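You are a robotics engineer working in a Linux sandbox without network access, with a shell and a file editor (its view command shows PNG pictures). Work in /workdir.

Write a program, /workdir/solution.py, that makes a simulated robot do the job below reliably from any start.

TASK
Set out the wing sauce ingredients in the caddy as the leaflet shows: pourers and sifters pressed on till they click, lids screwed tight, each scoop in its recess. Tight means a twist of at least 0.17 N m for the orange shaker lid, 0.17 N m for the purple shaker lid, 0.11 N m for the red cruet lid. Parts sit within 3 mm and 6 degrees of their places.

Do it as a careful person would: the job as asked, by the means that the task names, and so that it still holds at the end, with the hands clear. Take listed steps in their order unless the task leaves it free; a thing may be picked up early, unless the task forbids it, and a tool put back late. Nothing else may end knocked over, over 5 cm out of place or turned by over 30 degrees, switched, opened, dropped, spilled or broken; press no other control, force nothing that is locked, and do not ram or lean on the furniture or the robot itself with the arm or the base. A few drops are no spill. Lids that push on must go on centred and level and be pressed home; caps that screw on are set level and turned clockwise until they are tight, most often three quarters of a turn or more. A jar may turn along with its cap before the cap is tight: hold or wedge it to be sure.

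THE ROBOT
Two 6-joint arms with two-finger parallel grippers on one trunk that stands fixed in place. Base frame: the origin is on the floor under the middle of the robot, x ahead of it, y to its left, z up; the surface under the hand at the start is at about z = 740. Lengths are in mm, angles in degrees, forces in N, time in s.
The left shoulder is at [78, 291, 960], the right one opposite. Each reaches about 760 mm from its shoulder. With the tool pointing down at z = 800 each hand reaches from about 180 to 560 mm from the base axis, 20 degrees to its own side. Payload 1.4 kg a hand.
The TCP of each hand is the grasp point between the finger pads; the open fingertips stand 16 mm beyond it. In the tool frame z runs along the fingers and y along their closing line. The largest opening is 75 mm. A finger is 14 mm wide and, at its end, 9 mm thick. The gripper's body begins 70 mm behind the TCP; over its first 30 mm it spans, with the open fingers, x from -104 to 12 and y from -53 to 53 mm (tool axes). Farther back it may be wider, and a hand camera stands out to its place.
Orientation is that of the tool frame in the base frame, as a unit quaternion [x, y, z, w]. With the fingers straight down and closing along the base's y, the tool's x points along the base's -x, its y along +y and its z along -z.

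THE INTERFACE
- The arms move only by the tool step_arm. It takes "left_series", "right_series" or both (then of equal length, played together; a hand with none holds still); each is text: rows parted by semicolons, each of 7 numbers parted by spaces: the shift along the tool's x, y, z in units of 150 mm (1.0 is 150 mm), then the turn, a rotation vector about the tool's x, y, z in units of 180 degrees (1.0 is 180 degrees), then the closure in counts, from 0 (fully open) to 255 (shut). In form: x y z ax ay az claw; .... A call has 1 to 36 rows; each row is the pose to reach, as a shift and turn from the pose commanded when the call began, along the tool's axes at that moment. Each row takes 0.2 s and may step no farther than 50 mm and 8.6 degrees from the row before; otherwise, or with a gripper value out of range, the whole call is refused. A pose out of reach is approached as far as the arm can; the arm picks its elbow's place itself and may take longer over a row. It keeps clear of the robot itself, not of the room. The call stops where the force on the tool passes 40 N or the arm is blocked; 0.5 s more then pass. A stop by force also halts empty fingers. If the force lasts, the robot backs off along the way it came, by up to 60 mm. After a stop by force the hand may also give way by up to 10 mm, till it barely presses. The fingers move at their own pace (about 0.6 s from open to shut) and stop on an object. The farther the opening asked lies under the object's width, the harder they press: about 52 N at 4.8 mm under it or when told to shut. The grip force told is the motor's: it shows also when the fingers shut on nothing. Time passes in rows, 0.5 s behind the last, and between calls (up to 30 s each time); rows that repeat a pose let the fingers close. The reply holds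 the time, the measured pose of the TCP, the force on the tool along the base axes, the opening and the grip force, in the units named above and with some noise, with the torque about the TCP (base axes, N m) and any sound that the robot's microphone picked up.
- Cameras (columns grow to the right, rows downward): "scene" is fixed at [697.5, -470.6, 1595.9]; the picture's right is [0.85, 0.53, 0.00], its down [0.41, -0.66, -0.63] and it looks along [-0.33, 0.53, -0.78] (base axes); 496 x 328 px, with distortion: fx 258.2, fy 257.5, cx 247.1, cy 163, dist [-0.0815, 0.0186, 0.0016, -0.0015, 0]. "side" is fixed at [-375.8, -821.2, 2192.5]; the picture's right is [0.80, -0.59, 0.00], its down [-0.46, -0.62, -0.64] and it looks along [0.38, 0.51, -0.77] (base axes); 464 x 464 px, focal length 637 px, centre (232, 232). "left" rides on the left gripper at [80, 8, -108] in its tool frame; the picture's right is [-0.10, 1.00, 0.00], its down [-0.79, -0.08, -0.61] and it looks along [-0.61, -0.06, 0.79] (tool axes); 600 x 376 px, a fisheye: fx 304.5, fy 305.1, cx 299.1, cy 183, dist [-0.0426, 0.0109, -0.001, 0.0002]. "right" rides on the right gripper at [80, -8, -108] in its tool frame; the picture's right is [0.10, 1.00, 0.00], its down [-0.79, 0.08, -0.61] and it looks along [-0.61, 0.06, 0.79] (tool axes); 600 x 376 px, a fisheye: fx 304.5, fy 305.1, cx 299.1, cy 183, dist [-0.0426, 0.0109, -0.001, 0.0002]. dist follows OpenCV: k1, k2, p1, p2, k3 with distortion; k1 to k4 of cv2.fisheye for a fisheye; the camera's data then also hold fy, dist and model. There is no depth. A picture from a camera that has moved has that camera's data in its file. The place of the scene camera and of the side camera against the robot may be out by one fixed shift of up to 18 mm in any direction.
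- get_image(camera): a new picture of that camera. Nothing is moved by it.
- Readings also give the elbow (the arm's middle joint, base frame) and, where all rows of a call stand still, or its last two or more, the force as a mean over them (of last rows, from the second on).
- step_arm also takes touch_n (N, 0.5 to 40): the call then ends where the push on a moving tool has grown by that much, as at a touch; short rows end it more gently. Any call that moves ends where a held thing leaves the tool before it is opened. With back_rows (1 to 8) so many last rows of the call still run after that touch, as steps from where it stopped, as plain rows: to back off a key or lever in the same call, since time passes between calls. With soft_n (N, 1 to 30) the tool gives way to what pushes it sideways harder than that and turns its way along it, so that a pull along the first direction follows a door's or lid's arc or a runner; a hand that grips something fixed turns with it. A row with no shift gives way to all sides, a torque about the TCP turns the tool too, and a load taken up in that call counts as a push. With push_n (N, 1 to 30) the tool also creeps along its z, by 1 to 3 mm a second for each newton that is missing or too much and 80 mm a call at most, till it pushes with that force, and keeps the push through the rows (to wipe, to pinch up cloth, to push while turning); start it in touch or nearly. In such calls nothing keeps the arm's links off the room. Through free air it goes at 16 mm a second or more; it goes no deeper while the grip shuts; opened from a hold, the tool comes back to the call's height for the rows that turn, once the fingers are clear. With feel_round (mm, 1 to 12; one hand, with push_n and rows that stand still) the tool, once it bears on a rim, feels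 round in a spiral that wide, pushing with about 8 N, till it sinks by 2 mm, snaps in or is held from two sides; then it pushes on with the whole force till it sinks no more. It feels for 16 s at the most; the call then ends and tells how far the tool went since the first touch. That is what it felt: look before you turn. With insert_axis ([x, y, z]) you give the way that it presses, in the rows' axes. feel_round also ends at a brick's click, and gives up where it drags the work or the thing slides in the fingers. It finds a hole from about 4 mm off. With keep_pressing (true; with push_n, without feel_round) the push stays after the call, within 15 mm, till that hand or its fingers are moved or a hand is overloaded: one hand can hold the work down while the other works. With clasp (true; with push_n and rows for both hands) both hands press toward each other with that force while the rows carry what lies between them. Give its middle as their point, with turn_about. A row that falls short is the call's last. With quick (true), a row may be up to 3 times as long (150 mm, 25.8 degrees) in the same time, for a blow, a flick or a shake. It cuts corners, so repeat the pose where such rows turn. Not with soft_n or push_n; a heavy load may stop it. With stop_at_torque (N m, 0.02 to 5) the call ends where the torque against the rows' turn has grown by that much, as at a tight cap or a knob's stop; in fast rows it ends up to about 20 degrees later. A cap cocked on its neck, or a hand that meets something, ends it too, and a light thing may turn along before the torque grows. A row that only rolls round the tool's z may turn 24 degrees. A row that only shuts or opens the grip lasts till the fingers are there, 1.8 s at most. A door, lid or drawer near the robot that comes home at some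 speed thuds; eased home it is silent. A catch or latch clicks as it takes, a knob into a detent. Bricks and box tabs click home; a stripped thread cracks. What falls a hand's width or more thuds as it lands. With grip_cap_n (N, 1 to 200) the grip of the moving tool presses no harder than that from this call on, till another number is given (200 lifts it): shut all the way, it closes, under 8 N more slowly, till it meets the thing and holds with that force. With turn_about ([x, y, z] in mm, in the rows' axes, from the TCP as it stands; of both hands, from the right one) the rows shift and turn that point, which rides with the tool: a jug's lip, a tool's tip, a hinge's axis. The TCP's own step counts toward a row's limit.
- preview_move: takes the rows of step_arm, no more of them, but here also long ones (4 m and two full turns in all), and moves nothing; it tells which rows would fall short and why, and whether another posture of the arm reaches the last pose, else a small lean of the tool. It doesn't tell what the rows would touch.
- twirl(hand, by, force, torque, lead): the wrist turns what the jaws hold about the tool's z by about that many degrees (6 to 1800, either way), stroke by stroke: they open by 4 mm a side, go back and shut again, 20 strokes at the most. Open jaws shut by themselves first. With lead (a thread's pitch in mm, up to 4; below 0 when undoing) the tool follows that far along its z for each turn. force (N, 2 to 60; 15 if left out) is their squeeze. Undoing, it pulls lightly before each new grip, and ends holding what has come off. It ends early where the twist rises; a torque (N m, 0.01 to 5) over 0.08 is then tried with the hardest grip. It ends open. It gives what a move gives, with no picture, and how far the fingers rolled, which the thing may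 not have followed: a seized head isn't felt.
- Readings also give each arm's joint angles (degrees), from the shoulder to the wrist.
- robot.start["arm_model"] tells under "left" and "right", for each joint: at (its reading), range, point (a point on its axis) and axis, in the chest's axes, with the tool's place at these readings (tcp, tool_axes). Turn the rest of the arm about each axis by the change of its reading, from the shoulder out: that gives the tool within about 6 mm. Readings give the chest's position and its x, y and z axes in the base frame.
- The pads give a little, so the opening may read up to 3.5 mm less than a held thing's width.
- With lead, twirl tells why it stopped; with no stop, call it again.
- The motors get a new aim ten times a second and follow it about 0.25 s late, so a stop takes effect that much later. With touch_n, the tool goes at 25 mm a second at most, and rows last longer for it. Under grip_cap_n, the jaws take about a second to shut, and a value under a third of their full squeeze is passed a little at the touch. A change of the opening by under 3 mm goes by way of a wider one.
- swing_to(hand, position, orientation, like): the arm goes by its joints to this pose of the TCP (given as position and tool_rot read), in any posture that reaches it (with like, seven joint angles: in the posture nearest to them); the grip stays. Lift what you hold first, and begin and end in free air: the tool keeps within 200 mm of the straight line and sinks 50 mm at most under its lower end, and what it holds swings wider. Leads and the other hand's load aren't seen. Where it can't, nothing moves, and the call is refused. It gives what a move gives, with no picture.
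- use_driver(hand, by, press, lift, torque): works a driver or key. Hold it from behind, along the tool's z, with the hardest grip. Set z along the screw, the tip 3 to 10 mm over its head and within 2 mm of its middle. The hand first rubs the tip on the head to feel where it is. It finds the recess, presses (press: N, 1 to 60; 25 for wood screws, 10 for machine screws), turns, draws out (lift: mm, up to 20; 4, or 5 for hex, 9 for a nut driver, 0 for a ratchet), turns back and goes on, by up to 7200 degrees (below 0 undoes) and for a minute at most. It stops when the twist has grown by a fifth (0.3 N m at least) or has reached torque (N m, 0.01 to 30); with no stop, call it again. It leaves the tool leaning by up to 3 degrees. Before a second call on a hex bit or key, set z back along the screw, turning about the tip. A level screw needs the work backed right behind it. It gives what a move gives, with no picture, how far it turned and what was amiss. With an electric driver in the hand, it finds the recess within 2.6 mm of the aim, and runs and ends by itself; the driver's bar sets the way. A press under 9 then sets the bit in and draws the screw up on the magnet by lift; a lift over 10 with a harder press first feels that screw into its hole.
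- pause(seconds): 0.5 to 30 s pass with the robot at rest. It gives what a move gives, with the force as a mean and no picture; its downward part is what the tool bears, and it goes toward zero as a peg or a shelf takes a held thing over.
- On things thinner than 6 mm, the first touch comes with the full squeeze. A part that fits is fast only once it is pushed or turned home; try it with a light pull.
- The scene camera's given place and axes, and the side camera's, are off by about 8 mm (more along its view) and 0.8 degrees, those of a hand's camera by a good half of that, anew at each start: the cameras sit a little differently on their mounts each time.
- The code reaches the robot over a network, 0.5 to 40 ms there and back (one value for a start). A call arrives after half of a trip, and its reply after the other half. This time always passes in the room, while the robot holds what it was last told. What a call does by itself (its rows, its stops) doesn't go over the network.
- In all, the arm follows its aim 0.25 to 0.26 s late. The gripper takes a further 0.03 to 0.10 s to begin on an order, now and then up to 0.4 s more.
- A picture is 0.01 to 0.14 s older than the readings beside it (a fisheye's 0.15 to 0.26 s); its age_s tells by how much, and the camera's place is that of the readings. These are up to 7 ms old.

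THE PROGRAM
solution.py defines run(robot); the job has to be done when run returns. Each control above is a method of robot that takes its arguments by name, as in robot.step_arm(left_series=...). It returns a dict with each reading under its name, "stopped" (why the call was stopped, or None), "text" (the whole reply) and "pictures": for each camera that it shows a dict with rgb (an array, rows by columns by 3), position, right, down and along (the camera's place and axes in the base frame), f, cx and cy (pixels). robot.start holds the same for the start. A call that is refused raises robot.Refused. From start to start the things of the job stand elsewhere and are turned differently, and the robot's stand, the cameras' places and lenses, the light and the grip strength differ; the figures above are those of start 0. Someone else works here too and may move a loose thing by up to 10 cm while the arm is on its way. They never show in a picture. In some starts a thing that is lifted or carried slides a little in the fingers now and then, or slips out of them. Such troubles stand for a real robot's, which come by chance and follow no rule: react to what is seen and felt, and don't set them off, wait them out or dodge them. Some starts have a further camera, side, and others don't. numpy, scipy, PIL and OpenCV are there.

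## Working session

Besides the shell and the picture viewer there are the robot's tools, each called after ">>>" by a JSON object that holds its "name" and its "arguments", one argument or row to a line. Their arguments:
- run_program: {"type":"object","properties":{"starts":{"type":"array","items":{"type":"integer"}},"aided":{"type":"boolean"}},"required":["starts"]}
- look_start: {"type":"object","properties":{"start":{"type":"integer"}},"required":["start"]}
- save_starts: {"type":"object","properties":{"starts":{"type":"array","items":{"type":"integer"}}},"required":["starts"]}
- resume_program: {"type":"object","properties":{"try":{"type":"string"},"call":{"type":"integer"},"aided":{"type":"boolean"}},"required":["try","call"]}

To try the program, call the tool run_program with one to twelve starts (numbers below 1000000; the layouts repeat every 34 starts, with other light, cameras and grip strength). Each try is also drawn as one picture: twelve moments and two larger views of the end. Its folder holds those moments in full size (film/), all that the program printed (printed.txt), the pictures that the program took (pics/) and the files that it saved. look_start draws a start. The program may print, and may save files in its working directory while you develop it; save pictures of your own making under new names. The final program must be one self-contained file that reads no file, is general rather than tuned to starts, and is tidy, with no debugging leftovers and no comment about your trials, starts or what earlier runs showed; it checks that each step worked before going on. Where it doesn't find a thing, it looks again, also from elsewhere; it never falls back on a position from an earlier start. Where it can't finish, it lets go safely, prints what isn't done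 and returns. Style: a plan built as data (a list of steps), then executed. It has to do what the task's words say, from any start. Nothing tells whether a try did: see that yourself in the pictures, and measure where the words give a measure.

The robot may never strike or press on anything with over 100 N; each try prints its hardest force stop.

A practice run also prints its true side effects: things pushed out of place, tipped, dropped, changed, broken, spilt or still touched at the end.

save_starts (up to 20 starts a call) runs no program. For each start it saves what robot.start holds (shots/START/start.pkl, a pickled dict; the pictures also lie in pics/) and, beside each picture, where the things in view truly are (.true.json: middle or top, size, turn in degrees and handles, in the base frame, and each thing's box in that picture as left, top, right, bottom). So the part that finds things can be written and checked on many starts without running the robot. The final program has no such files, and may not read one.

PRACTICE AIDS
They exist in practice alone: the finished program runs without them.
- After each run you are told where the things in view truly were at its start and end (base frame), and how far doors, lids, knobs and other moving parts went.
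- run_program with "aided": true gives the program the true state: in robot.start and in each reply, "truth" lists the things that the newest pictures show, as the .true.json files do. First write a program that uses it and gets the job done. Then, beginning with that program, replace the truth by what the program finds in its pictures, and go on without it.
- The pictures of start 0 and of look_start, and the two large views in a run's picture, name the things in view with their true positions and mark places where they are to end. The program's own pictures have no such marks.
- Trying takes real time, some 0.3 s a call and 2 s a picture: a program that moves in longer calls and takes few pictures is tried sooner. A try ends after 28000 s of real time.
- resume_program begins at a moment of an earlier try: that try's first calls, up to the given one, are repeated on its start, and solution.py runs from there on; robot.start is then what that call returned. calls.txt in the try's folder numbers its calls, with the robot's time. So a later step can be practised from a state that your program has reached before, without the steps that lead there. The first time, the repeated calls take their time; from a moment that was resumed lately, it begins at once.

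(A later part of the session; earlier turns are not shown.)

>>> {"name": "run_program", "arguments": {
  "starts": [0],
  "aided": true
}}

```text
start 0: the program ran to its end; ended at 13 s after 523 calls; force stops 0; side effects: none; picture: runs/036_start0/film.png
truly, at the start (base frame, mm): bamboo caddy middle [380.0, 159.0, 757.0], turned -91.0 degrees; soy cruet middle [434.0, 489.0, 805.0], turned -63.0 degrees; vinegar cruet middle [303.0, 439.0, 807.0], turned 92.0 degrees; ginger shaker middle [295.0, 616.0, 784.0], turned 0.0 degrees; garlic shaker middle [614.0, 501.0, 787.0], turned -62.0 degrees; maple cruet middle [528.0, 499.0, 808.0], turned 59.0 degrees; half tablespoon scoop middle [345.0, -57.0, 752.0], turned -99.0 degrees; half teaspoon scoop middle [402.0, -312.0, 748.0], turned -61.0 degrees; teaspoon scoop middle [264.0, -183.0, 752.0], turned -73.0 degrees; tablespoon scoop middle [220.0, -35.0, 750.0], turned -180.0 degrees; blue pourer middle [277.0, -313.0, 754.0], turned 118.0 degrees; beige pourer middle [528.0, -92.0, 758.0], turned 131.0 degrees; yellow sifter middle [528.0, -316.0, 745.0], turned -118.0 degrees; orange shaker lid middle [540.0, 106.0, 750.0], turned 82.0 degrees; white sifter middle [455.0, -72.0, 749.0], turned -90.0 degrees; purple shaker lid middle [620.0, -169.0, 750.0], turned -39.0 degrees
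truly, at the end (base frame, mm): bamboo caddy middle [380.0, 159.0, 757.0], turned -91.0 degrees; soy cruet middle [434.0, 489.0, 805.0], turned -63.0 degrees; vinegar cruet middle [303.0, 439.0, 807.0], turned 92.0 degrees; ginger shaker middle [295.0, 616.0, 784.0], turned 0.0 degrees; garlic shaker middle [614.0, 501.0, 787.0], turned -62.0 degrees; maple cruet middle [528.0, 499.0, 808.0], turned 59.0 degrees; half tablespoon scoop middle [345.0, -57.0, 752.0], turned -99.0 degrees; half teaspoon scoop middle [402.0, -312.0, 748.0], turned -61.0 degrees; teaspoon scoop middle [264.0, -183.0, 752.0], turned -73.0 degrees; tablespoon scoop middle [220.0, -35.0, 750.0], turned -180.0 degrees; blue pourer middle [277.0, -313.0, 754.0], turned 118.0 degrees; beige pourer middle [528.0, -92.0, 758.0], turned 131.0 degrees; yellow sifter middle [528.0, -316.0, 745.0], turned -118.0 degrees; orange shaker lid middle [540.0, 106.0, 750.0], turned 82.0 degrees; white sifter middle [455.0, -72.0, 749.0], turned -90.0 degrees; purple shaker lid middle [620.0, -169.0, 750.0], turned -39.0 degrees
246 41.8
```

```bash
cd /workdir && cat /tmp/bash_jobs.1000/501f11c6a285/stdout | tail -40; wc -l src/*; cat dev/xg.py; ls runs | tail -5
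```

```text
  ginger:l0.5 garlic:l0.7 vinega:l0.3 soy:l0.4 maple:l1.0 beige:r4.1>l0.8 blue:r3.6>l0.5 yellow:r4.6>l1.8 white:l4.5>l1.1 orange:l4.2[l5.3 t57 s40] purple:r5.1>l1.1[l3.2 t41 s60] red:r2.3[l2.9 t52 s60] hTB:l0.3 hts:r2.6 ts:r0.8 TB:r0.3  (116s)
layout 1 n=16 caddy [500.44  20.91 -88.74]
  ginger:l0.5 garlic:l0.8 vinega:l0.3 maple:l1.2 soy:l1.3 beige:r7.0>l0.7 blue:r3.3>l0.6 yellow:r1.8 white:r2.0 purple:r1.0[l3.3 t45 s60] red:r1.4[r1.6 t37 s100] orange:r1.8[r5.6 t45 s30] hTB:r0.5 hts:r3.4>l0.3 ts:r0.2 TB:r0.2  (67s)
layout 3 n=16 caddy [521.2   49.94  86.36]
  hTB:l4.6>r0.9 hts:r6.9>l1.1 ts:r3.9>l1.1 TB:r11.1>l5.9>l0.4 ginger:l0.2 soy:l1.1 vinega:l0.4 garlic:l0.3 maple:l0.2 blue:r0.3 beige:r0.9 yellow:r0.8 white:r0.9 purple:r1.6[l1.4 t10 s80] red:r1.6[l0.9 t10 s120] orange:r4.6[l2.3 t26 s60]  (62s)
layout 5 n=15 caddy [328. 116. -91.]
  ginger:l0.2 soy:l0.5 garlic:l0.2 vinega:l0.2 maple:l0.1 blue:r1.7 beige:r1.0 yellow:r0.8 white:l0.4 orange:r1.6[l2.4 t10 s80] purple:r0.5[r1.4 t20 s80] red:[r0.9 t10 s120] hts:r1.3 ts:r1.0 TB:r1.0 hTB:l2.2  (30s)
layout 7 n=16 caddy [395.22 115.25 -88.82]
  ginger:l0.1 garlic:l0.2 soy:l0.1 vinega:l0.3 maple:l0.2 blue:r3.2>l0.2 beige:r1.7 yellow:r1.5 white:l0.4 orange:l1.0[l2.4 t10 s60] purple:r3.1[l1.8 t20 s60] red:r0.7[l1.2 t26 s100] hTB:l0.5 hts:r3.7 ts:r5.7>r0.3 TB:r0.3  (64s)
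layout 9 n=16 caddy [436.47 217.64   5.53]
  garlic:l0.1 soy:l1.4 vinega:l0.6 ginger:l0.2 maple:l0.2 blue:l3.6 beige:l0.5 yellow:l0.8 white:l0.4 orange:r3.3>l0.3[l2.2 t10 s60] purple:l0.5[l1.6 t20 s80] red:l3.4[l1.1 t26 s120] hTB:r0.8 hts:r3.8 ts:r3.5>l0.6 TB:l4.1>l1.2  (97s)
layout 11 n=15 caddy [332. 170. -91.]
  ginger:l0.2 soy:l0.1 garlic:l0.2 vinega:l0.2 maple:l0.6 blue:r5.1>l0.3 beige:linf yellow:l0.8 white:r0.4 purple:r0.4[l1.8 t20 s80] red:[l0.9 t10 s120] orange:r0.8[l3.2 t10 s40] hts:r1.4 TB:r1.9 hTB:l2.2 ts:r1.1  (72s)
layout 13 n=15 caddy [400. 110. -90.]
  ginger:l0.5 garlic:l0.2 soy:l0.1 vinega:l0.2 maple:l0.2 blue:r3.2>l0.2 beige:l0.8 yellow:r0.9 white:r1.7 orange:r0.9[l2.4 t10 s60] purple:r0.5[l2.1 t20 s60] red:[r1.1 t26 s120] hTB:l0.5 hts:r3.4>l0.3 TB:r0.3 ts:r0.3  (84s)
layout 15 n=15 caddy [400.  60. -90.]
  ginger:l0.2 soy:l0.2 garlic:l0.2 vinega:l0.2 maple:l0.3 blue:r1.9 beige:l1.1 yellow:r0.7 white:r0.6 orange:r0.6[l2.5 t10 s80] purple:r0.4[r1.8 t20 s60] red:[r1.0 t20 s120] hTB:r4.6 hts:r0.7 ts:l4.3 TB:r0.3  (61s)
layout 17 n=15 caddy [ 337.   64. -100.]
  ginger:l0.2 soy:l0.1 garlic:l0.2 vinega:l0.2 maple:l0.3 blue:r1.4 beige:r0.5 white:r0.5 yellow:r0.5 purple:r1.1[r1.2 t10 s100] red:[r0.9 t10 s120] orange:r0.4[r2.2 t26 s60] hTB:r0.8 hts:r1.6 ts:r6.6>r1.1 TB:r1.0  (81s)
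layout 19 n=16 caddy [494.52 114.14 -91.29]
  forward white sifter 15.0 4.5 -> 8.0 left [459.72 154.76 758.  ]
  ginger:l0.3 garlic:l0.4 soy:l0.2 vinega:l0.4 maple:l0.6 beige:r4.4>l0.5 blue:r3.3>l0.4 yellow:r2.9 white:l0.8 orange:r2.2[r4.5 t57 s60] purple:r3.6[l2.7 t37 s60] red:r0.9[r1.9 t41 s80] hTB:l0.9 hts:r0.6 ts:r0.5 TB:r0.3  (124s)
layout 21 n=15 caddy [400. 110. -90.]
  ginger:l0.2 garlic:l0.2 soy:l0.1 vinega:l0.2 maple:l0.2 blue:r3.1>l0.2 beige:l1.4 yellow:r0.9 white:l0.7 orange:r0.8[l2.4 t10 s60] purple:l0.9[l2.1 t20 s60] red:[r1.1 t26 s120] hTB:l0.5 hts:r0.4 TB:r0.3 ts:r0.3  (78s)
layout 23 n=15 caddy [344.  29. -91.]
  ginger:l0.2 soy:l0.1 garlic:l0.2 vinega:l0.1 maple:l0.3 blue:r0.8 beige:linf yellow:r0.5 white:r1.0 purple:r0.2[r1.3 t10 s100] red:[r0.9 t10 s120] orange:r0.4[r2.2 t26 s60] hTB:r1.0 hts:r2.5 ts:r1.2 TB:r0.9  (59s)
layout 25 n=15 caddy [400.  60. -90.]
  ginger:l0.2 soy:l0.3 garlic:l0.2 vinega:l0.2 maple:l0.3 blue:l1.3 beige:r2.5 yellow:r3.9>l0.4 white:r0.5 orange:r0.8[l2.5 t10 s80] purple:r0.4[r1.8 t20 s60] red:[r1.0 t20 s120] hTB:r0.5 hts:r0.4 ts:r0.3 TB:r3.6>r0.5  (71s)
layout 27 n=15 caddy [455. 159. -89.]
  forward yellow sifter 3.2 0.4 -> 3.6 left [409.26 105.43 758.  ]
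  ginger:l0.2 garlic:l0.3 soy:l0.1 vinega:l0.4 maple:l0.3 beige:r3.2>l0.3 blue:l2.0 yellow:l0.5 white:l0.5 orange:r2.2[l3.2 t10 s60] purple:r1.9[l2.3 t26 s100] red:[l1.4 t32 s100] hTB:l0.4 hts:r0.9 ts:r0.3 TB:r1.8  (78s)
layout 29 n=16 caddy [455.12 150.79 -91.34]
  forward beige pourer 3.4 0.4 -> 3.4 left [407.23  99.14 758.  ]
  forward white sifter 15.0 0.8 -> 4.0 left [410.84 233.1  758.  ]
  forward orange shaker lid 3.7 0.2 -> 3.3 left [388.92  20.77 758.  ]
  ginger:l0.2 garlic:l0.2 soy:l1.6 vinega:l0.3 maple:l0.4 blue:l2.6 beige:l0.4 yellow:l1.4 white:l0.5 orange:l0.5[l3.7 t20 s30] purple:r1.6[l2.5 t26 s80] red:r0.7[l1.6 t32 s80] hTB:l0.4 hts:r1.6 ts:r0.3 TB:r6.0>r0.3  (127s)
layout 31 n=15 caddy [400. 160. -90.]
  garlic:l0.1 soy:l0.2 vinega:l0.4 maple:l0.2 ginger:l0.3 blue:l0.5 beige:l0.3 yellow:r1.5 white:l1.6 orange:r1.4[l2.4 t10 s60] purple:r0.8[l1.9 t20 s60] red:[l1.1 t20 s100] hTB:l0.4 hts:r0.7 TB:r0.3 ts:r0.4  (48s)
layout 33 n=16 caddy [503.56 166.4  164.43]
  ginger:l0.2 soy:l0.6 vinega:l0.8 maple:l0.3 garlic:l2.4 blue:r2.2 beige:l1.8 yellow:l0.8 white:r0.6 purple:r0.5[l1.1 t10 s100] red:r0.3[l0.9 t10 s120] orange:r1.6[l2.1 t26 s60] hTB:l9.0 hts:r3.4>l0.7 ts:linf TB:r6.6>l0.7  (66s)
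   197 src/00_geometry.py
   259 src/01_vision.py
   141 src/02_shapes.py
   156 src/02t_things.py
   155 src/03_calibration.py
   195 src/04_arm.py
   143 src/05_planning.py
   299 src/06_room.py
   294 src/07_crew.py
   152 src/08_holds.py
   359 src/09_handling.py
   158 src/10_plan.py
  2508 total
import re
def run(robot):
    robot=Recorder(robot); cal=Calibration(); arms={h:Arm(robot,h,cal) for h in SIDE}; D=[]
    def joint(a,T): a.drive(joints_for(a.hand,T)[None],200,rest=2)
    def first(a,rows,claw):
        n=twist(inverse(forward(a.hand,a.command)[0])@rows)/[150,150,150,180,180,180]
        try: r=robot.preview_move(right_series='; '.join(' '.join('%.5f'%v for v in q)+f' {claw}' for q in n))
        except robot.Refused as e: return None,str(e)
        m=re.search(r"row (\d+): ([^;]*)",r.get('right hand would fall short',''))
        return (None,'') if not m else (int(m.group(1))-1,m.group(2))
    try:
        a=arms['right']; joint(arms['left'],tool_pose([150,620,1000],75,0)); joint(a,tool_pose([330,-150,950],30,0)); a.grip(42)
        jobs=[((340,-63,z),(140,-63,z),hd,t) for z in (759,825) for hd in (-30,0,30,60,90,120,140,160) for t in (-30,-20,-10,0,20,37,48,57)]
        jobs+=[((x,-63,930),(x,-63,740),hd,t) for x in (175,190,215) for hd in (0,30,60,120,150) for t in (-20,-10,0,20,45)]
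        jobs+=[((260,-63,z),(120,-63,z),0,-35) for z in range(745,885,10)]
        jobs+=[((360,y,z),(140,y,z),hd,t) for y in (-220,-300,-380) for z in (759,825) for hd in (0,60,-60) for t in (-20,0,20)]
        jobs+=[((x,-560,z),(x,-400,z),hd,t) for x in (165,190) for z in (759,825) for hd in (-90,-45,-130) for t in (0,20)]
        for p,q,hd,t in jobs:
            P=np.linspace(p,q,36); rows=tool_pose(P,np.full(36,hd),np.full(36,t))
            if reach_margin(cal,'right',rows[[0,20]]).min()<-6: continue
            i,why=first(a,rows,a.closure)
            if i is None or i==0 or 'body' not in why: D.append((None,p,q,hd,t,i,why)); continue
            fine=tool_pose(np.linspace(P[i-1],P[i],9),np.full(9,hd),np.full(9,t)); j,why=first(a,np.concatenate([rows[:1],fine]),a.closure)
            if j: D.append((fine[j-1],p,q,hd,t,i,why))
        print(len(D),a.opening)
    finally: pickle.dump(D,open('guard.pkl','wb'))
034_start49
034_start50
035_start46
035_start48
036_start0
```

```bash
cd /workdir && cat src/00_geometry.py src/05_planning.py
```

```text
"""Sets out the wing sauce caddy as its leaflet shows.

Both arms are first calibrated against the caddy with their hand cameras. Every thing is then
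found in the pictures by fitting a model of its edges, and the steps of PLAN are carried out,
each one checked and tried again where it did not work. Lengths are in mm, angles in degrees.
"""
from contextlib import suppress
from copy import copy
from dataclasses import dataclass, replace
from functools import lru_cache, partial

import cv2
import numpy as np
from numpy.lib.stride_tricks import sliding_window_view
from scipy.fft import fft2, ifft2, next_fast_len
from scipy.optimize import linear_sum_assignment
from scipy.sparse.csgraph import dijkstra
from scipy.spatial.transform import Rotation

# ---------------------------------------------------------------------------- geometry

TABLE_Z = 740.0
PLATE_X, PLATE_Z = 166.0, 865.0
UP = np.array([0.0, 0.0, 1.0])


def axis_turn(axis, angle):
    """Rotation about x (0), y (1) or z (2); takes arrays of angles too."""
    a = np.radians(angle)
    i, j = (axis + 1) % 3, (axis + 2) % 3
    rot = np.zeros(np.shape(a) + (3, 3))
    rot[..., axis, axis] = 1
    rot[..., i, i] = rot[..., j, j] = np.cos(a)
    rot[..., j, i] = np.sin(a)
    rot[..., i, j] = -np.sin(a)
    return rot


def rx(angle):
    return axis_turn(0, angle)


def ry(angle):
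    return axis_turn(1, angle)


def rz(angle):
    return axis_turn(2, angle)


def turn(vector):
    vector = np.asarray(vector, float)
    flat = Rotation.from_rotvec(np.radians(vector.reshape(-1, 3))).as_matrix()
    return flat.reshape(vector.shape[:-1] + (3, 3))


def turn_vector(rot):
    flat = Rotation.from_matrix(rot.reshape(-1, 3, 3)).as_rotvec(degrees=True)
    return flat.reshape(rot.shape[:-2] + (3,))


def pose(rot=np.eye(3), place=(0.0, 0.0, 0.0)):
    place = np.asarray(place, float)
    out = np.zeros(np.broadcast_shapes(rot.shape[:-2], place.shape[:-1]) + (4, 4))
    out[..., :3, :3], out[..., :3, 3], out[..., 3, 3] = rot, place, 1
    return out


def shift(x, y, z):
    return pose(place=(x, y, z))


def raised(frame, height):
    return shift(0, 0, height) @ frame


def rotate(rot, vector):
    return (rot @ np.asarray(vector, float)[..., None])[..., 0]


def inverse(frame):
    back = np.swapaxes(frame[..., :3, :3], -1, -2)
    return pose(back, -rotate(back, frame[..., :3, 3]))


def apply(frame, points):
    """Points (n x 3, or one) seen through a frame, or through each of many frames."""
    points = np.asarray(points, float)
    if points.ndim == 1:
        return frame[..., :3, :3] @ points + frame[..., :3, 3]
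    return points @ np.swapaxes(frame[..., :3, :3], -1, -2) + frame[..., None, :3, 3]


def twist(frame):
    return np.concatenate([frame[..., :3, 3], turn_vector(frame[..., :3, :3])], -1)


def from_twist(six):
    six = np.asarray(six, float)
    return pose(turn(six[..., 3:]), six[..., :3])


def norm(vector):
    return np.linalg.norm(vector, axis=-1)


def unit(vector):
    return vector / (norm(vector)[..., None] + 1e-12)


def wrap(angle, period=360.0):
    return (angle + period / 2) % period - period / 2


def yaw_of(frame):
    return np.degrees(np.arctan2(frame[..., 1, 0] - frame[..., 0, 1], frame[..., 0, 0] + frame[..., 1, 1]))


def lean_of(frame):
    return np.degrees(np.arccos(np.clip(frame[..., 2, 2], -1, 1)))


def on_table(frame):
    return pose(rz(yaw_of(frame)), [*frame[:2, 3], TABLE_Z])


def is_fallen(frame):
    return bool(lean_of(frame) > 45)


def between(start, end, count):
    """Poses on the straight way from start (left out) to end."""
    part = np.arange(1, count + 1)[:, None] / count
    swing = turn_vector(start[:3, :3].T @ end[:3, :3])
    return pose(start[:3, :3] @ turn(part * swing), start[:3, 3] + part * (end[:3, 3] - start[:3, 3]))


# ---------------------------------------------------------------------------- kinematics

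SIDE = {"left": 1.0, "right": -1.0}
DOWN = np.diag([-1.0, 1.0, -1.0])
JOINT_LOW = np.array([-148.0, -88.0, 2.0, -88.0, 2.0, -118.0])
JOINT_HIGH = np.array([173.0, 118.0, 175.0, 88.0, 178.0, 118.0])
UPPER_ARM, FOREARM, WRIST, HAND = (0, 0, 264.0), (245.0, 0, 60.0), (0, 0, -74.0), (-44.0, 0, -166.3)


def shoulder(hand):
    return np.array([60.0, 300.0 * SIDE[hand], 960.0])


def forward(hand, q):
    """Tool pose at these joint angles, and the places of shoulder, elbow and both wrist joints."""
    q, side = np.asarray(q, float), SIDE[hand]
    rot = rz(-side * q[..., 0])
    chain = [shoulder(hand) + rot @ [20.0, 0, 0]]
    for angle, link in ((q[..., 1], UPPER_ARM), (q[..., 2] - 90, FOREARM), (q[..., 3] - 90, WRIST)):
        rot = rot @ ry(angle)
        chain.append(chain[-1] + rot @ link)
    rot = rot @ rx(side * (q[..., 4] - 90)) @ rz(side * q[..., 5])
    return pose(rot @ DOWN, chain[-1] + rot @ HAND), np.stack(chain, -2)


def joints_for(hand, tool):
    """Joint angles of a tool pose with the elbow up; where it is too far, the arm is straight."""
    side = SIDE[hand]
    wrist = apply(tool, HAND) - shoulder(hand)
    pan = np.degrees(np.arctan2(wrist[..., 1], wrist[..., 0]))
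    rot = rz(-pan) @ tool[..., :3, :3] @ DOWN
    pitch = np.arctan2(rot[..., 0, 2], rot[..., 2, 2])
    out = np.hypot(wrist[..., 0], wrist[..., 1]) - 20 - WRIST[2] * np.sin(pitch)
    up = wrist[..., 2] - WRIST[2] * np.cos(pitch)
    upper, fore = UPPER_ARM[2], np.hypot(FOREARM[0], FOREARM[2])
    cosine = (out ** 2 + up ** 2 - upper ** 2 - fore ** 2) / (2 * upper * fore)
    bend = np.arccos(np.clip(cosine, -1, 1))
    lift = np.degrees(np.arctan2(out, up) - np.arctan2(fore * np.sin(bend), upper + fore * np.cos(bend)))
    elbow = np.degrees(bend + np.arctan2(FOREARM[2], FOREARM[0]))
    sideways = -np.degrees(np.arcsin(np.clip(rot[..., 1, 2], -1, 1)))
    roll = np.degrees(np.arctan2(rot[..., 1, 0], rot[..., 1, 1]))
    return np.stack([-side * pan, lift, elbow, np.degrees(pitch) + 180 - lift - elbow,
                     90 + side * sideways, side * roll], -1)


def tool_pose(place, heading, tilt):
    """The tool with a level closing line, its fingers leaning by tilt toward the heading."""
    return pose(rz(heading) @ ry(-np.asarray(tilt, float)) @ DOWN, place)


def bearing(hand, place):
    away = np.asarray(place)[..., :2] - shoulder(hand)[:2]
    return np.degrees(np.arctan2(away[..., 1], away[..., 0]))


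def nominal_mount(hand):
    """Where a hand's camera is said to be, in the tool's frame."""
    side = SIDE[hand]
    return pose(rz(5.61 * side) @ ry(-37.74) @ rz(90), (79.7, 7.8 * side, -108.3))

# ---------------------------------------------------------------------------- planning

# The hand as balls (x, y, z, radius) in the tool's frame; a finger's y counts from its pad.
TIP_BALLS = np.array([[x, 4.5, z, 4.5] for z in (11.3, 4) for x in (2.5, -4)])
FINGER_BALLS = np.vstack([TIP_BALLS] + [[[x, y, z, radius] for x in xs] for xs, y, z, radius in (
    ((-31.5,), 2.5, 3, 2.5), ((-31.5, -23, -14), 9.5, 3, 2.5), ((-28, -17), 5.7, -1, 5.7), ((-28, -13, 1.5), 6, -9, 6),
    ((-49.5, -38, 2.5), 4, -20.5, 4), ((-49.5, -37, -24, -11, 2.5), 15, -20.5, 4.5),
    ((-76, -62, 1.5), 5, -37, 5), ((-76, -60, -45, -30, -14, 1.5), 20, -37, 5.5), ((-86, -66, -45, -24, -4), 13, -55, 12))])
BODY_BALLS = np.array([[x, y, -79, 15] for x in (-2, -30, -60, -90) for y in (-40, -13, 13, 40)]
                      + [[x, y, -75, 5] for x in (7, -99) for y in (-48, 48)]
                      + [[-44, 0, z, 31] for z in (-115, -150, -180)] + [[x, 0, -122, 11] for x in (15, 35, 55)]
                      + [[87, 0, -118, 24]])
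NO_LOAD = np.zeros((0, 4))
ROBOT_BLOCKS = (Block(400, 910, 0, 0, PLATE_Z, x=PLATE_X - 200), disc(90, 0, 1700), disc(134, 0, 1020, x=60, y=300),
                disc(134, 0, 1020, x=60, y=-300))
PLAN_LOW, PLAN_HIGH = JOINT_LOW + [8, 8, 26, 7, 10, 8], JOINT_HIGH - [8, 8, 17, 7, 10, 8]


def hand_balls(opening, more=NO_LOAD):
    finger = np.vstack([FINGER_BALLS, more]) + [0, opening / 2, 0, 0]
    return np.vstack([finger, finger * [1, -1, 1, 1], BODY_BALLS])


def block_balls(blocks, frame):
    """Balls that fill out a thing's blocks."""
    balls = []
    for block in blocks:
        radius = min(block.width, block.depth, block.high - block.low) / 2
        spans = (block.width, block.depth, block.high - block.low)
        ticks = [np.linspace(-1, 1, 1 + int(np.ceil((span - 2 * radius) / 16))) * (span / 2 - radius) for span in spans]
        places = np.stack(np.meshgrid(*ticks), -1).reshape(-1, 3) + [block.x, block.y, (block.low + block.high) / 2]
        balls.append(np.c_[apply(frame, places), np.full(len(places), radius)])
    return np.vstack(balls)


def reach_margin(calibration, hand, tools):
    """Degrees between the joints and their limits; negative where a pose is out of reach."""
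    q = calibration.readings(hand, tools)
    return np.minimum(q - PLAN_LOW, PLAN_HIGH - q).min(-1)


def clearance(hand, tools, balls, obstacles, far=40.0):
    """For each pose, the least distance from the arm to the obstacles, (frame, block) each."""
    shape, tools = tools.shape[:-2], tools.reshape(-1, 4, 4)
    q = joints_for(hand, tools)
    elbow, wrist, cuff = np.moveaxis(forward(hand, q)[1][:, 1:], 1, 0)
    motor = cuff + 62 * (rz(-SIDE[hand] * q[:, 0]) @ ry(q[:, 1:4].sum(1) - 180))[:, :, 0]
    limbs = np.stack([motor, wrist, 0.7 * wrist + 0.3 * elbow, 0.4 * wrist + 0.6 * elbow], 1)
    places = np.concatenate([apply(tools, balls[:, :3]), limbs], 1)
    radii, least = np.r_[balls[:, 3], 40, 40, 36, 36], np.full(len(tools), far)
    lowest = (places[..., 2] - radii).min(1)
    for frame, block in obstacles:
        back = inverse(frame)
        near = block.distance(apply(back, tools[:, :3, 3])) < 330
        if frame[2, 2] > 0.99:
            near &= lowest < frame[2, 3] + block.high + far
        if near.any():
            least[near] = np.minimum(least[near], (block.distance(apply(back, places[near])) - radii).min(1))
    return least.reshape(shape)


def body_clearance(calibration, hand, tools, opening, load=NO_LOAD):
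    """The arm's distance from the robot's body, reckoned as its guard does: by the readings."""
    read = forward(hand, calibration.readings(hand, tools))[0]
    return clearance(hand, read, np.vstack([hand_balls(opening), load]), [(pose(), block) for block in ROBOT_BLOCKS])


def heading_of(tools):
    return np.degrees(np.arctan2(-tools[..., 0, 1], tools[..., 1, 1]))


def stance_of(hand, tools):
    """Tool poses as place, heading (from the arm's own bearing) and tilt."""
    heading, place = heading_of(tools), tools[..., :3, 3]
    tilt = np.degrees(np.arctan2((tools[..., :3, 2] * rz(heading)[..., 0]).sum(-1), -tools[..., 2, 2]))
    return np.concatenate([place, np.stack([wrap(heading - bearing(hand, place)), tilt], -1)], -1)


def tools_of(hand, stances):
    return tool_pose(stances[..., :3], stances[..., 3] + bearing(hand, stances[..., :3]), stances[..., 4])


class Roadmap:
    """Stances drawn by chance between two tool poses, for finding a free way from one to the other.

    gaps gives three margins for each of many poses: from the room, the robot's body and the joints' limits.
    The bolder the map (0, 1, 2), the farther it strays and the closer it passes things.
    """
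    SCALE = np.array([1, 1, 0.6, 1.5, 2.0])

    def __init__(self, hand, tools, gaps, keep_tilt, boldness):
        self.hand, self.gaps, self.margin, self.verdicts = hand, gaps, 15 - 5 * boldness, {}
        self.ends = ends = stance_of(hand, tools)
        self.slants = twist(inverse(tools_of(hand, ends)) @ tools)
        self.at_ends = gaps(tools)[:, None] - [1 + boldness ** 3, 1 + boldness]
        rng, count = np.random.default_rng(boldness), 260 * (1 + 2 * boldness)
        spread = np.array([90, 90, 60, 35, 0 if keep_tilt else 18]) * rng.uniform(0.1, 1.3 + boldness / 2, (count, 1))
        part = np.clip(rng.uniform(-0.2 * boldness, 1 + 0.2 * boldness, (count, 1)), 0, 1)
        loose = ends[0] + part * (ends[1] - ends[0]) + [0, 0, 50, 0, 0] + spread * rng.standard_normal((count, 5))
        nodes = np.vstack([ends + [0, 0, rise, 0, 0] for rise in (25, 50, 85, 120, 160)] + [loose])
        self.nodes = np.vstack([ends, nodes[self.free(nodes)][:110 + 40 * boldness]])

    def tools(self, stances):
        """The poses for these stances; near the ends they take on the slant of the closing line there."""
        from_ends = norm((stances[:, None] - self.ends) * self.SCALE) + 1e-6
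        shares = np.maximum(1 - from_ends / 150, 0) * from_ends[:, ::-1] / from_ends.sum(1, keepdims=True)
        return tools_of(self.hand, stances) @ from_twist(shares @ self.slants)

    def free(self, stances):
        from_ends, tools = norm((stances[:, None] - self.ends) * [1, 1, 0.3, 1.5, 2.0]), self.tools(stances)
        needed = np.minimum(self.margin, (self.at_ends + 0.2 * from_ends).min(-1))
        return (self.gaps(tools) > needed).all(0)

    def leg(self, first, second):
        start, end = self.nodes[[first, second]]
        return np.linspace(start, end, 2 + int(norm((end - start) * self.SCALE) / 8))[1:]

    def is_open(self, *pair):
        if pair not in self.verdicts:
            self.verdicts[pair] = self.free(self.leg(*pair)).all()
        return self.verdicts[pair]

    def straightened(self, way):
        corners = [0]
        while corners[-1] != 1:
            corners.append(next(node for node in way[::-1] if self.is_open(corners[-1], node)))
        return self.tools(np.vstack([self.leg(*pair) for pair in zip(corners, corners[1:])]))

    def route(self):
        """Tool poses on a free way; None without one."""
        costs, way = (norm((self.nodes[:, None] - self.nodes) * self.SCALE) + 25) ** 1.5, [0, 1]
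        for _ in range(500):
            blocked = next((pair for pair in zip(way, way[1:]) if not self.is_open(*pair)), None)
            if blocked is None:
                return self.straightened(way)
            costs[blocked] = costs[blocked[::-1]] = np.inf
            lengths, before = dijkstra(costs, indices=1, return_predecessors=True)
            if not np.isfinite(lengths[0]):
                break
            way = [0]
            while way[-1] != 1:
                way.append(before[way[-1]])
        return None
```

```bash
cd /workdir && cat src/02t_things.py src/08_holds.py
```

```text
# ---------------------------------------------------------------------------- things

TILTS = (-20, -10, 0, 10, 20, 26, 32, 37, 41, 45, 48, 52, 57, 62, 67)
HIGH_TILTS = (0, 20, 37, 45, 48, 52, 57, 62)
RIGHTING_TILTS = (-45, -40, -35, -30, -25, 45, 50, 55, 60, 65)
ALL_ROUND = tuple(range(0, 360, 10))


@dataclass(frozen=True)
class Grip:
    """A place to hold a thing by: the point under the fingertips, the width there, and how the tool may stand."""
    point: tuple
    width: float
    headings: tuple = ALL_ROUND
    tilts: tuple = TILTS
    cost: float = 0.0


@dataclass(frozen=True)
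class Kind:
    """What is known of a thing beforehand. Its frame has its origin under its upright axis.

    drawn lists blocks, the one of its colour first, each with the weights of its rim, its sides and its foot.
    colour is a logarithm, taken against the caddy's bamboo. period is the turn after which it looks the same.
    righting is the grip by which it can be stood up when it has fallen over.
    """
    name: str
    family: str
    colour: tuple
    drawn: tuple
    solids: tuple
    grips: tuple
    righting: Grip = None
    period: float = 0.0
    weight: float = 0.0

    @property
    def top(self):
        return max(block.high for block in self.solids)

    def edges(self, eye):
        parts = []
        for block, rim, sides, foot in self.drawn:
            around = 4 * int(np.clip((block.width + block.depth) / 7, 3, 11))
            upward = int(np.clip((block.high - block.low) / 4 + 1, 2, 10))
            parts += [block.rim(around, weight=rim), block.limbs(upward, eye, weight=sides),
                      block.foot(around, eye, weight=foot)]
        edges = Edges.join(parts)
        edges = edges[edges.weight > 0]
        for block in self.solids if self.family in ("pourer", "scoop") else ():
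            edges = edges[~block.crosses(eye, edges.places, -0.7)]
        return edges

    @property
    def lying(self):
        """Its frame when it lies on its side, with the middle of its coloured part over the origin."""
        body = self.drawn[0][0]
        return pose(rx(90), (0, (body.low + body.high) / 2, self.righting.width / 2))

    def lying_outline(self):
        """The level edges that it shows from above when it lies."""
        edges = self.edges(apply(inverse(self.lying), 400 * UP))
        places, along = apply(self.lying, edges.places), rotate(rx(90), edges.along)
        shown = (np.abs(along[:, 2]) < 0.7) & (places[:, 2] > self.lying[2, 3] - 4)
        places[:, 2] = 8 * np.round(places[:, 2] / 8)
        return Edges.of(places, along, unit(np.cross(UP, along)), weight=edges.weight)[shown]

    def bowl_outline(self, eye):
        """A scoop's bowl against what lies round it."""
        bowl, darker = self.solids[0], (-1, -1, 0)
        edges = Edges.join([bowl.rim(60, darker)[bowl.facing(60, eye) <= 0], bowl.foot(60, eye, darker),
                            bowl.limbs(4, eye, darker)])
        return edges[~np.any([block.crosses(eye, edges.places) | (block.distance(edges.places) < 2.5)
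                              for block in self.solids[1:]], 0)]

    def rims(self, only_round):
        return Edges.join([block.rim(40, weight=rim) for block, rim, _, _ in self.drawn
                           if rim == 1 and (block.depth == 2 * block.corner or not only_round)])


def cruet(name, colour, weight, side, corner, neck, heights):
    fill, shoulder_z, neck_z, top = heights
    drawn = ((square(side - 3.6, corner - 1.8, 5, fill), 1, 1, 0.6), (disc(neck, neck_z, top - 0.7), 1, 1, 1),
             (disc(neck - 4.5, 0, top), 0.4, 0, 0))
    solids = (square(side, corner, 0, shoulder_z), disc(neck, shoulder_z, neck_z, taper=(neck - side) / 2),
              disc(neck, neck_z, top))
    period = 0 if 2 * corner == side else 90
    righting = Grip((0, 0, 48), side, ALL_ROUND[::9 if period else 1], RIGHTING_TILTS)
    return Kind(name, "bottle", colour, drawn, solids, (Grip((0, 0, neck_z + 2), neck),), righting, period, weight)


def shaker(name, colour, weight, side, mouth, fill, top):
    ring = disc(mouth + 6.5, top - 15.6, top - 7.6)
    drawn = ((square(side - 4.3, 0.235 * side - 2, 7, fill), 1, 1, 0.6), (disc(mouth, top - 8, top - 0.5), 1, 1, 0),
             (disc(mouth - 3, 0, top + 1), 0.6, 0, 0), (ring, 0.5, 1, 1))
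    solids = (square(side, 9, 0, top - 22), ring, disc(mouth, 0, top))
    righting = Grip((0, 0, 40), side, ALL_ROUND[::9], RIGHTING_TILTS)
    return Kind(name, "bottle", colour, drawn, solids, (Grip((0, 0, top - 14), ring.width),), righting, 90, weight)


def pourer(name, colour, size):
    collar, spout, lip = disc(size, 0, 13.8), disc(11.9, 14, 27, taper=-1.8), disc(13.9, 27.5, 29)
    drawn = ((collar, 1, 1, 1), (spout, 0, 1, 0), (lip, 1, 0, 0), (disc(10.3, 0, 29), 1, 0, 0))
    grips = (Grip((0, 0, 2.5), size), Grip((0, 0, 16.5), 14.3, tilts=HIGH_TILTS, cost=1.5))
    righting = Grip((0, 0, 1.5), size, tilts=RIGHTING_TILTS)
    return Kind(name, "pourer", colour, drawn, (collar, disc(13, 14, 29)), grips, righting)


def cap(name, family, colour, size, top, grip_low):
    body = disc(size, 0, top)
    grips = (Grip((0, 0, grip_low), size), Grip((0, 0, top - 6), size, tilts=HIGH_TILTS, cost=1.5))
    return Kind(name, family, colour, ((body, 1, 1, 1),), (body,), grips[:1 + (family == "lid")])


def scoop(name, size, top):
    bowl, peg = disc(size, 0, top, taper=2.8), disc(8.2, 0, 10, y=FOOT_Y - BOWL_Y)
    start, end = size / 2 + 9.2, 102.3
    handle = Block(13, end - start, 4, 10.3, 15.1, y=-(end + start) / 2)
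    neck = Block(9, 12, 0, top - 4, top - 0.5, y=-size / 2 - 5)
    grips = tuple(Grip((0, -along, 7.0), 13, (90, -90)) for along in (start + 9, start + 24, 76))
    slanted = tuple(90 + lean + back for lean in (-45, -30, -15, 0, 15, 30, 45) for back in (0, 180))
    return Kind(name, "scoop", (-2.45, -2.1, -0.9), ((bowl, 1, 1, 1), (handle, 1, 0, 1), (peg, 0, 1, 0.6)),
                (bowl, handle, peg, neck), grips + (Grip((0, 0, top - 5), size, slanted, cost=1.2),), period=360)


KINDS = {kind.name: kind for kind in (
    cruet("soy cruet", (-0.95, -0.75, -0.25), 2.2, 41, 20.5, 19.0, (77.5, 84, 100.2, 122)),
    cruet("vinegar cruet", (0.27, 0.5, 0.8), 2.5, 46.2, 23.1, 24.7, (77.7, 84, 100.4, 126)),
    cruet("maple cruet", (0.0, -0.2, -0.22), 3.7, 44.4, 9.8, 22.9, (85.3, 92, 108, 128)),
    shaker("ginger shaker", (-0.03, 0.1, 0.27), 1.5, 41.8, 28.4, 62.0, 88),
    shaker("garlic shaker", (0.13, 0.4, 0.82), 1.8, 50.9, 36.2, 68.4, 94),
    pourer("blue pourer", (-1.7, -0.9, 0.1), 25.3), pourer("beige pourer", (0.0, 0.1, 0.35), 31.5),
    cap("yellow sifter", "sifter", (0.1, 0.2, -0.4), 34.6, 8.6, 1.5),
    cap("white sifter", "sifter", (0.2, 0.4, 0.9), 42.6, 8.6, 1.5),
    cap("red cruet lid", "lid", (0.0, -1.0, -0.5), 30.2, 17.0, 4),
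    cap("orange shaker lid", "lid", (0.1, -0.2, -0.9), 42.3, 19.3, 5),
    cap("purple shaker lid", "lid", (-0.5, -0.6, 0.5), 50.4, 19.3, 5),
    scoop("half teaspoon scoop", 22.2, 11.8), scoop("teaspoon scoop", 27.7, 13.0),
    scoop("half tablespoon scoop", 31.6, 15.0), scoop("tablespoon scoop", 39.6, 19.0))}

TRAY_RIM, TRAY_FLOOR = Block(320, 240, 16, 0, 12, wall=3), Block(320, 240, 16, 0, 4)
CARD_LEAN, CARD_WIDTH, CARD_HEIGHT = 29.5, 425.0, 304.0
PALER, BLUER = (-0.3, 0.3, 1), (-1, 0, 1)


def tray_edges(eye):
    """A tray's silhouette."""
    return Edges.join([TRAY_RIM.rim(140, BLUER)[TRAY_RIM.facing(140, eye) <= 0], TRAY_RIM.foot(140, eye, BLUER)])


def leaflet_edges(eye):
    """The leaflet's frame has its origin in the middle of its foot, and x toward its back."""
    part, slope, sideways = np.linspace(0.03, 0.97, 30)[:, None], ry(CARD_LEAN) @ UP, np.array([0, 1.0, 0])
    return Edges.join([Edges.of((part - 0.5) * CARD_WIDTH * sideways, sideways, slope, PALER)]
                      + [Edges.of(side * CARD_WIDTH / 2 * sideways + part * CARD_HEIGHT * slope, slope, -side * sideways)
                         for side in (-1, 1)])
# ---------------------------------------------------------------------------- choosing holds

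SIGHT_BALLS = np.array([[80 * part, 0, 9 - 117 * part, 10 - 6 * part] for part in (0.25, 0.4, 0.55, 0.7)])
DETOUR, HOPELESS = 2.5, 15.0


def grip_pose(point, heading, tilt):
    """The tool with its pads round the upright through a point, and its fingertips level with that point."""
    tool, lean = tool_pose(np.zeros(3), heading, tilt), np.radians(tilt)
    tool[..., :3, 3] = point + 7 * (np.cos(lean) + np.abs(np.sin(lean)))[..., None] * UP - apply(tool, GRIP_POINT)
    return tool


def least_gap(balls, obstacles):
    return min((block.distance(apply(inverse(frame), balls[:, :3])) - balls[:, 3]).min() for frame, block in obstacles)


@dataclass
class Hold:
    """One way to hold a thing: the tool's pose in its frame, how wide the hand opens for it, and how high it rises."""
    tool: np.ndarray
    point: np.ndarray
    width: float
    opening: float
    rise: float


@lru_cache(maxsize=None)
class Holds:
    """Every way to hold a thing that stands, or has fallen. Holds that its symmetry makes alike share a group."""

    def __init__(self, kind, fallen):
        rows = np.array([(*grip.point, grip.width, grip.cost, tilt, heading)
                         for grip in ([kind.righting] if fallen else kind.grips)
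                         for tilt in grip.tilts for heading in grip.headings], float)
        tools = grip_pose(rows[:, :3], rows[:, 6], rows[:, 5])
        fits = [least_gap(hand_balls(width + 1.2), [(inverse(tool), block) for block in kind.solids]) > -0.3
                for tool, width in zip(tools, rows[:, 3])]
        rows, self.tools = rows[fits], tools[fits]
        self.points, self.widths, self.costs = rows[:, :3], rows[:, 3], rows[:, 4]
        self.openings = self.widths + (16 if kind.family == "bottle" else 11)
        self.rises = kind.top - self.points[:, 2] + 25
        rows[:, 6] %= kind.period or 1
        self.groups = np.unique(rows, axis=0, return_inverse=True)[1].ravel()

    def __getitem__(self, index):
        return Hold(*(column[index] for column in (self.tools, self.points, self.widths, self.openings, self.rises)))

    def leg(self, taking, leaving):
        """The cost of each hold (last axis) for taking the thing up at one place and leaving it at another."""
        best = np.full((self.groups.max() + 1,) + leaving.shape[:-1], np.inf)
        np.minimum.at(best, self.groups, leaving.T)
        return taking + best[self.groups].T


def strain(room, hand, tools, openings, skip, exacting=False, slack=0.0):
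    """How awkward each tool pose is; infinite where the arm can't take it, even with this much slack."""
    reach = reach_margin(room.calibration, hand, np.array([tools, raised(tools, 50)])).min(0)
    reach[np.abs(tools[:, 2, 1]) > 0.16] = -99
    costs, openings = np.full(len(tools), np.inf), np.broadcast_to(openings, len(tools))
    screens = room.things(skip) + [(room.caddy, CADDY_BLOCKS[1]), (pose(), ROBOT_BLOCKS[0])]
    for opening in np.unique(openings[reach > -3.5 - slack]):
        chosen = (reach > -3.5 - slack) & (openings == opening)
        able, balls = tools[chosen], hand_balls(opening, TIP_BALLS - [0, 5.5, 0, 0])
        tips = apply(able, balls[:2, :3])[..., 2].min() - balls[0, 3]
        steps = [(frame, block) for frame, block in room.floors() if frame[2, 3] + block.high > tips + 5]
        gap = np.minimum(clearance(hand, able, balls, room.walls(skip) + steps, 25.0),
                         clearance(hand, able, balls[balls[:, 2] < 3.5], room.floors(), 25.0) + 2)
        body = body_clearance(room.calibration, hand, able, opening)
        sight = clearance(hand, able, SIGHT_BALLS, screens, 0.0)
        heading, tilt = stance_of(hand, able)[:, 3:].T
        costs[chosen] = (np.where(np.minimum(gap, body - 1) > 1 - slack, 50 / (np.maximum(gap, 0) + 2) ** 2, np.inf)
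                         + 3 * (np.maximum(15 - body, 0) / 15) ** 2 + 1.5 * np.clip(-sight / 8, 0, 1)
                         + (np.maximum(6 - reach[chosen], 0) / 8) ** 2 + 0.3 * (heading / 90) ** 2
                         + (1.5 if exacting else 0.6) * ((tilt - 8) / 45) ** 2)
    for barred in (tool for barred_hand, tool in room.barred if barred_hand == hand):
        costs += 2 * np.exp(-(((tools - barred)[:, :3] / [0.6, 0.6, 0.6, 80]) ** 2).sum((1, 2)))
    return costs


def holds_on(room, name):
    return Holds(KINDS[name], room.has_fallen(name))


def hold_costs(room, name, frame, exacting=False, hands=SIDE):
    """For each hand, the cost of each hold on a thing at this frame; exacting where it has to fit there."""
    holds, skip = holds_on(room, name), [name] + room.stack(frame)
    return np.array([strain(room, hand, frame @ holds.tools, holds.openings, skip, exacting)
                     + holds.costs * (5 if exacting else 1) for hand in hands])


def free_spots(room, name, rng, for_long=False):
    """Frames at which a thing can wait: on the deck, on the trays, or where another one stood."""
    kind, walls = KINDS[name], room.walls([name]) + [(shift(20, 0, 0), ROBOT_BLOCKS[0])]
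    recesses = [(room.caddy, block) for block in RECESSES]
    feet = np.vstack([replace(block, high=-1).outline(8)[0] for block in kind.solids if block.low == 0])
    areas = [apply(room.caddy, rng.uniform([-140, -70, 0], [140, -10, 0], (250, 3)))]
    if for_long and kind.family == "scoop":
        areas = [[]]
    areas += [apply(tray, rng.uniform([-130, -90, 0], [130, 90, 0], (60, 3))) for tray in room.trays]
    if kind.family != "scoop" and room.vacated:
        areas.append(np.array(room.vacated))
    spots = []
    for places, most in zip(areas, (20, 10, 10, 6)):
        found = []
        for place in places:
            frame = pose(rz(rng.uniform(0, kind.period)), [*place[:2], room.level(place)])
            under = apply(frame, feet)
            if (len(found) < most and (room.level(under) == frame[2, 3]).all()
                    and least_gap(np.c_[under, np.zeros(len(under))], recesses) > 4
                    and least_gap(block_balls(kind.solids, frame), walls) > 10):
                found.append(frame)
        spots += found
    return spots


def choose_way(room, name, leaving, rng, later=None):
    """The cheapest (cost, hand, spot) to get a thing to where its holds cost this much.

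    spot is where it has to be set down on the way, or None. With later, it waits there till the
    room is like that. A fallen thing is first stood up.
    """
    holds, taking, fallen = holds_on(room, name), hold_costs(room, name, room.frames()[name]), room.has_fallen(name)
    direct = holds.leg(taking, leaving).min(1) + (np.inf if later or fallen else 0)
    best = direct.min(), list(SIDE)[direct.argmin()], None
    for bearable in (2, 4, 6) if np.isfinite(taking.min()) else ():
        for spot in free_spots(room, name, rng, later is not None) if best[0] > DETOUR + bearable else ():
            there = hold_costs(room, name, spot)
            first = holds.leg(taking, there).min(1)
            cost = first.min() + DETOUR
            if cost < best[0] and not fallen:
                cost += holds.leg(hold_costs(later, name, spot) if later else there, leaving).min()
            if cost < best[0]:
                best = cost, list(SIDE)[first.argmin()], spot
    return best


def choose_strokes(room, name):
    """The cheapest (cost, hand, tilt, first heading, last heading) for turning a seated lid clockwise."""
    kind, frame = KINDS[name], room.frames()[name]
    point, best = apply(frame, kind.grips[0].point), (np.inf,)
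    for hand in SIDE:
        headings = bearing(hand, point) + np.arange(-100, 101, 5)
        tools = grip_pose(point, *np.meshgrid(headings, TILTS))
        costs = strain(room, hand, tools.reshape(-1, 4, 4), kind.grips[0].width + 11, room.stack(frame), True)
        for span in (20, 30, 40, 60, 80, 100, 120):
            worst = sliding_window_view(costs.reshape(len(TILTS), -1), span // 5 + 1, 1).max(-1) + 80 / span
            row, column = np.unravel_index(worst.argmin(), worst.shape)
            best = min(best, (worst.min(), hand, TILTS[row], headings[column] + span, headings[column]))
    if not np.isfinite(best[0]):
        raise Impasse("no hand can turn it")
    return best
```

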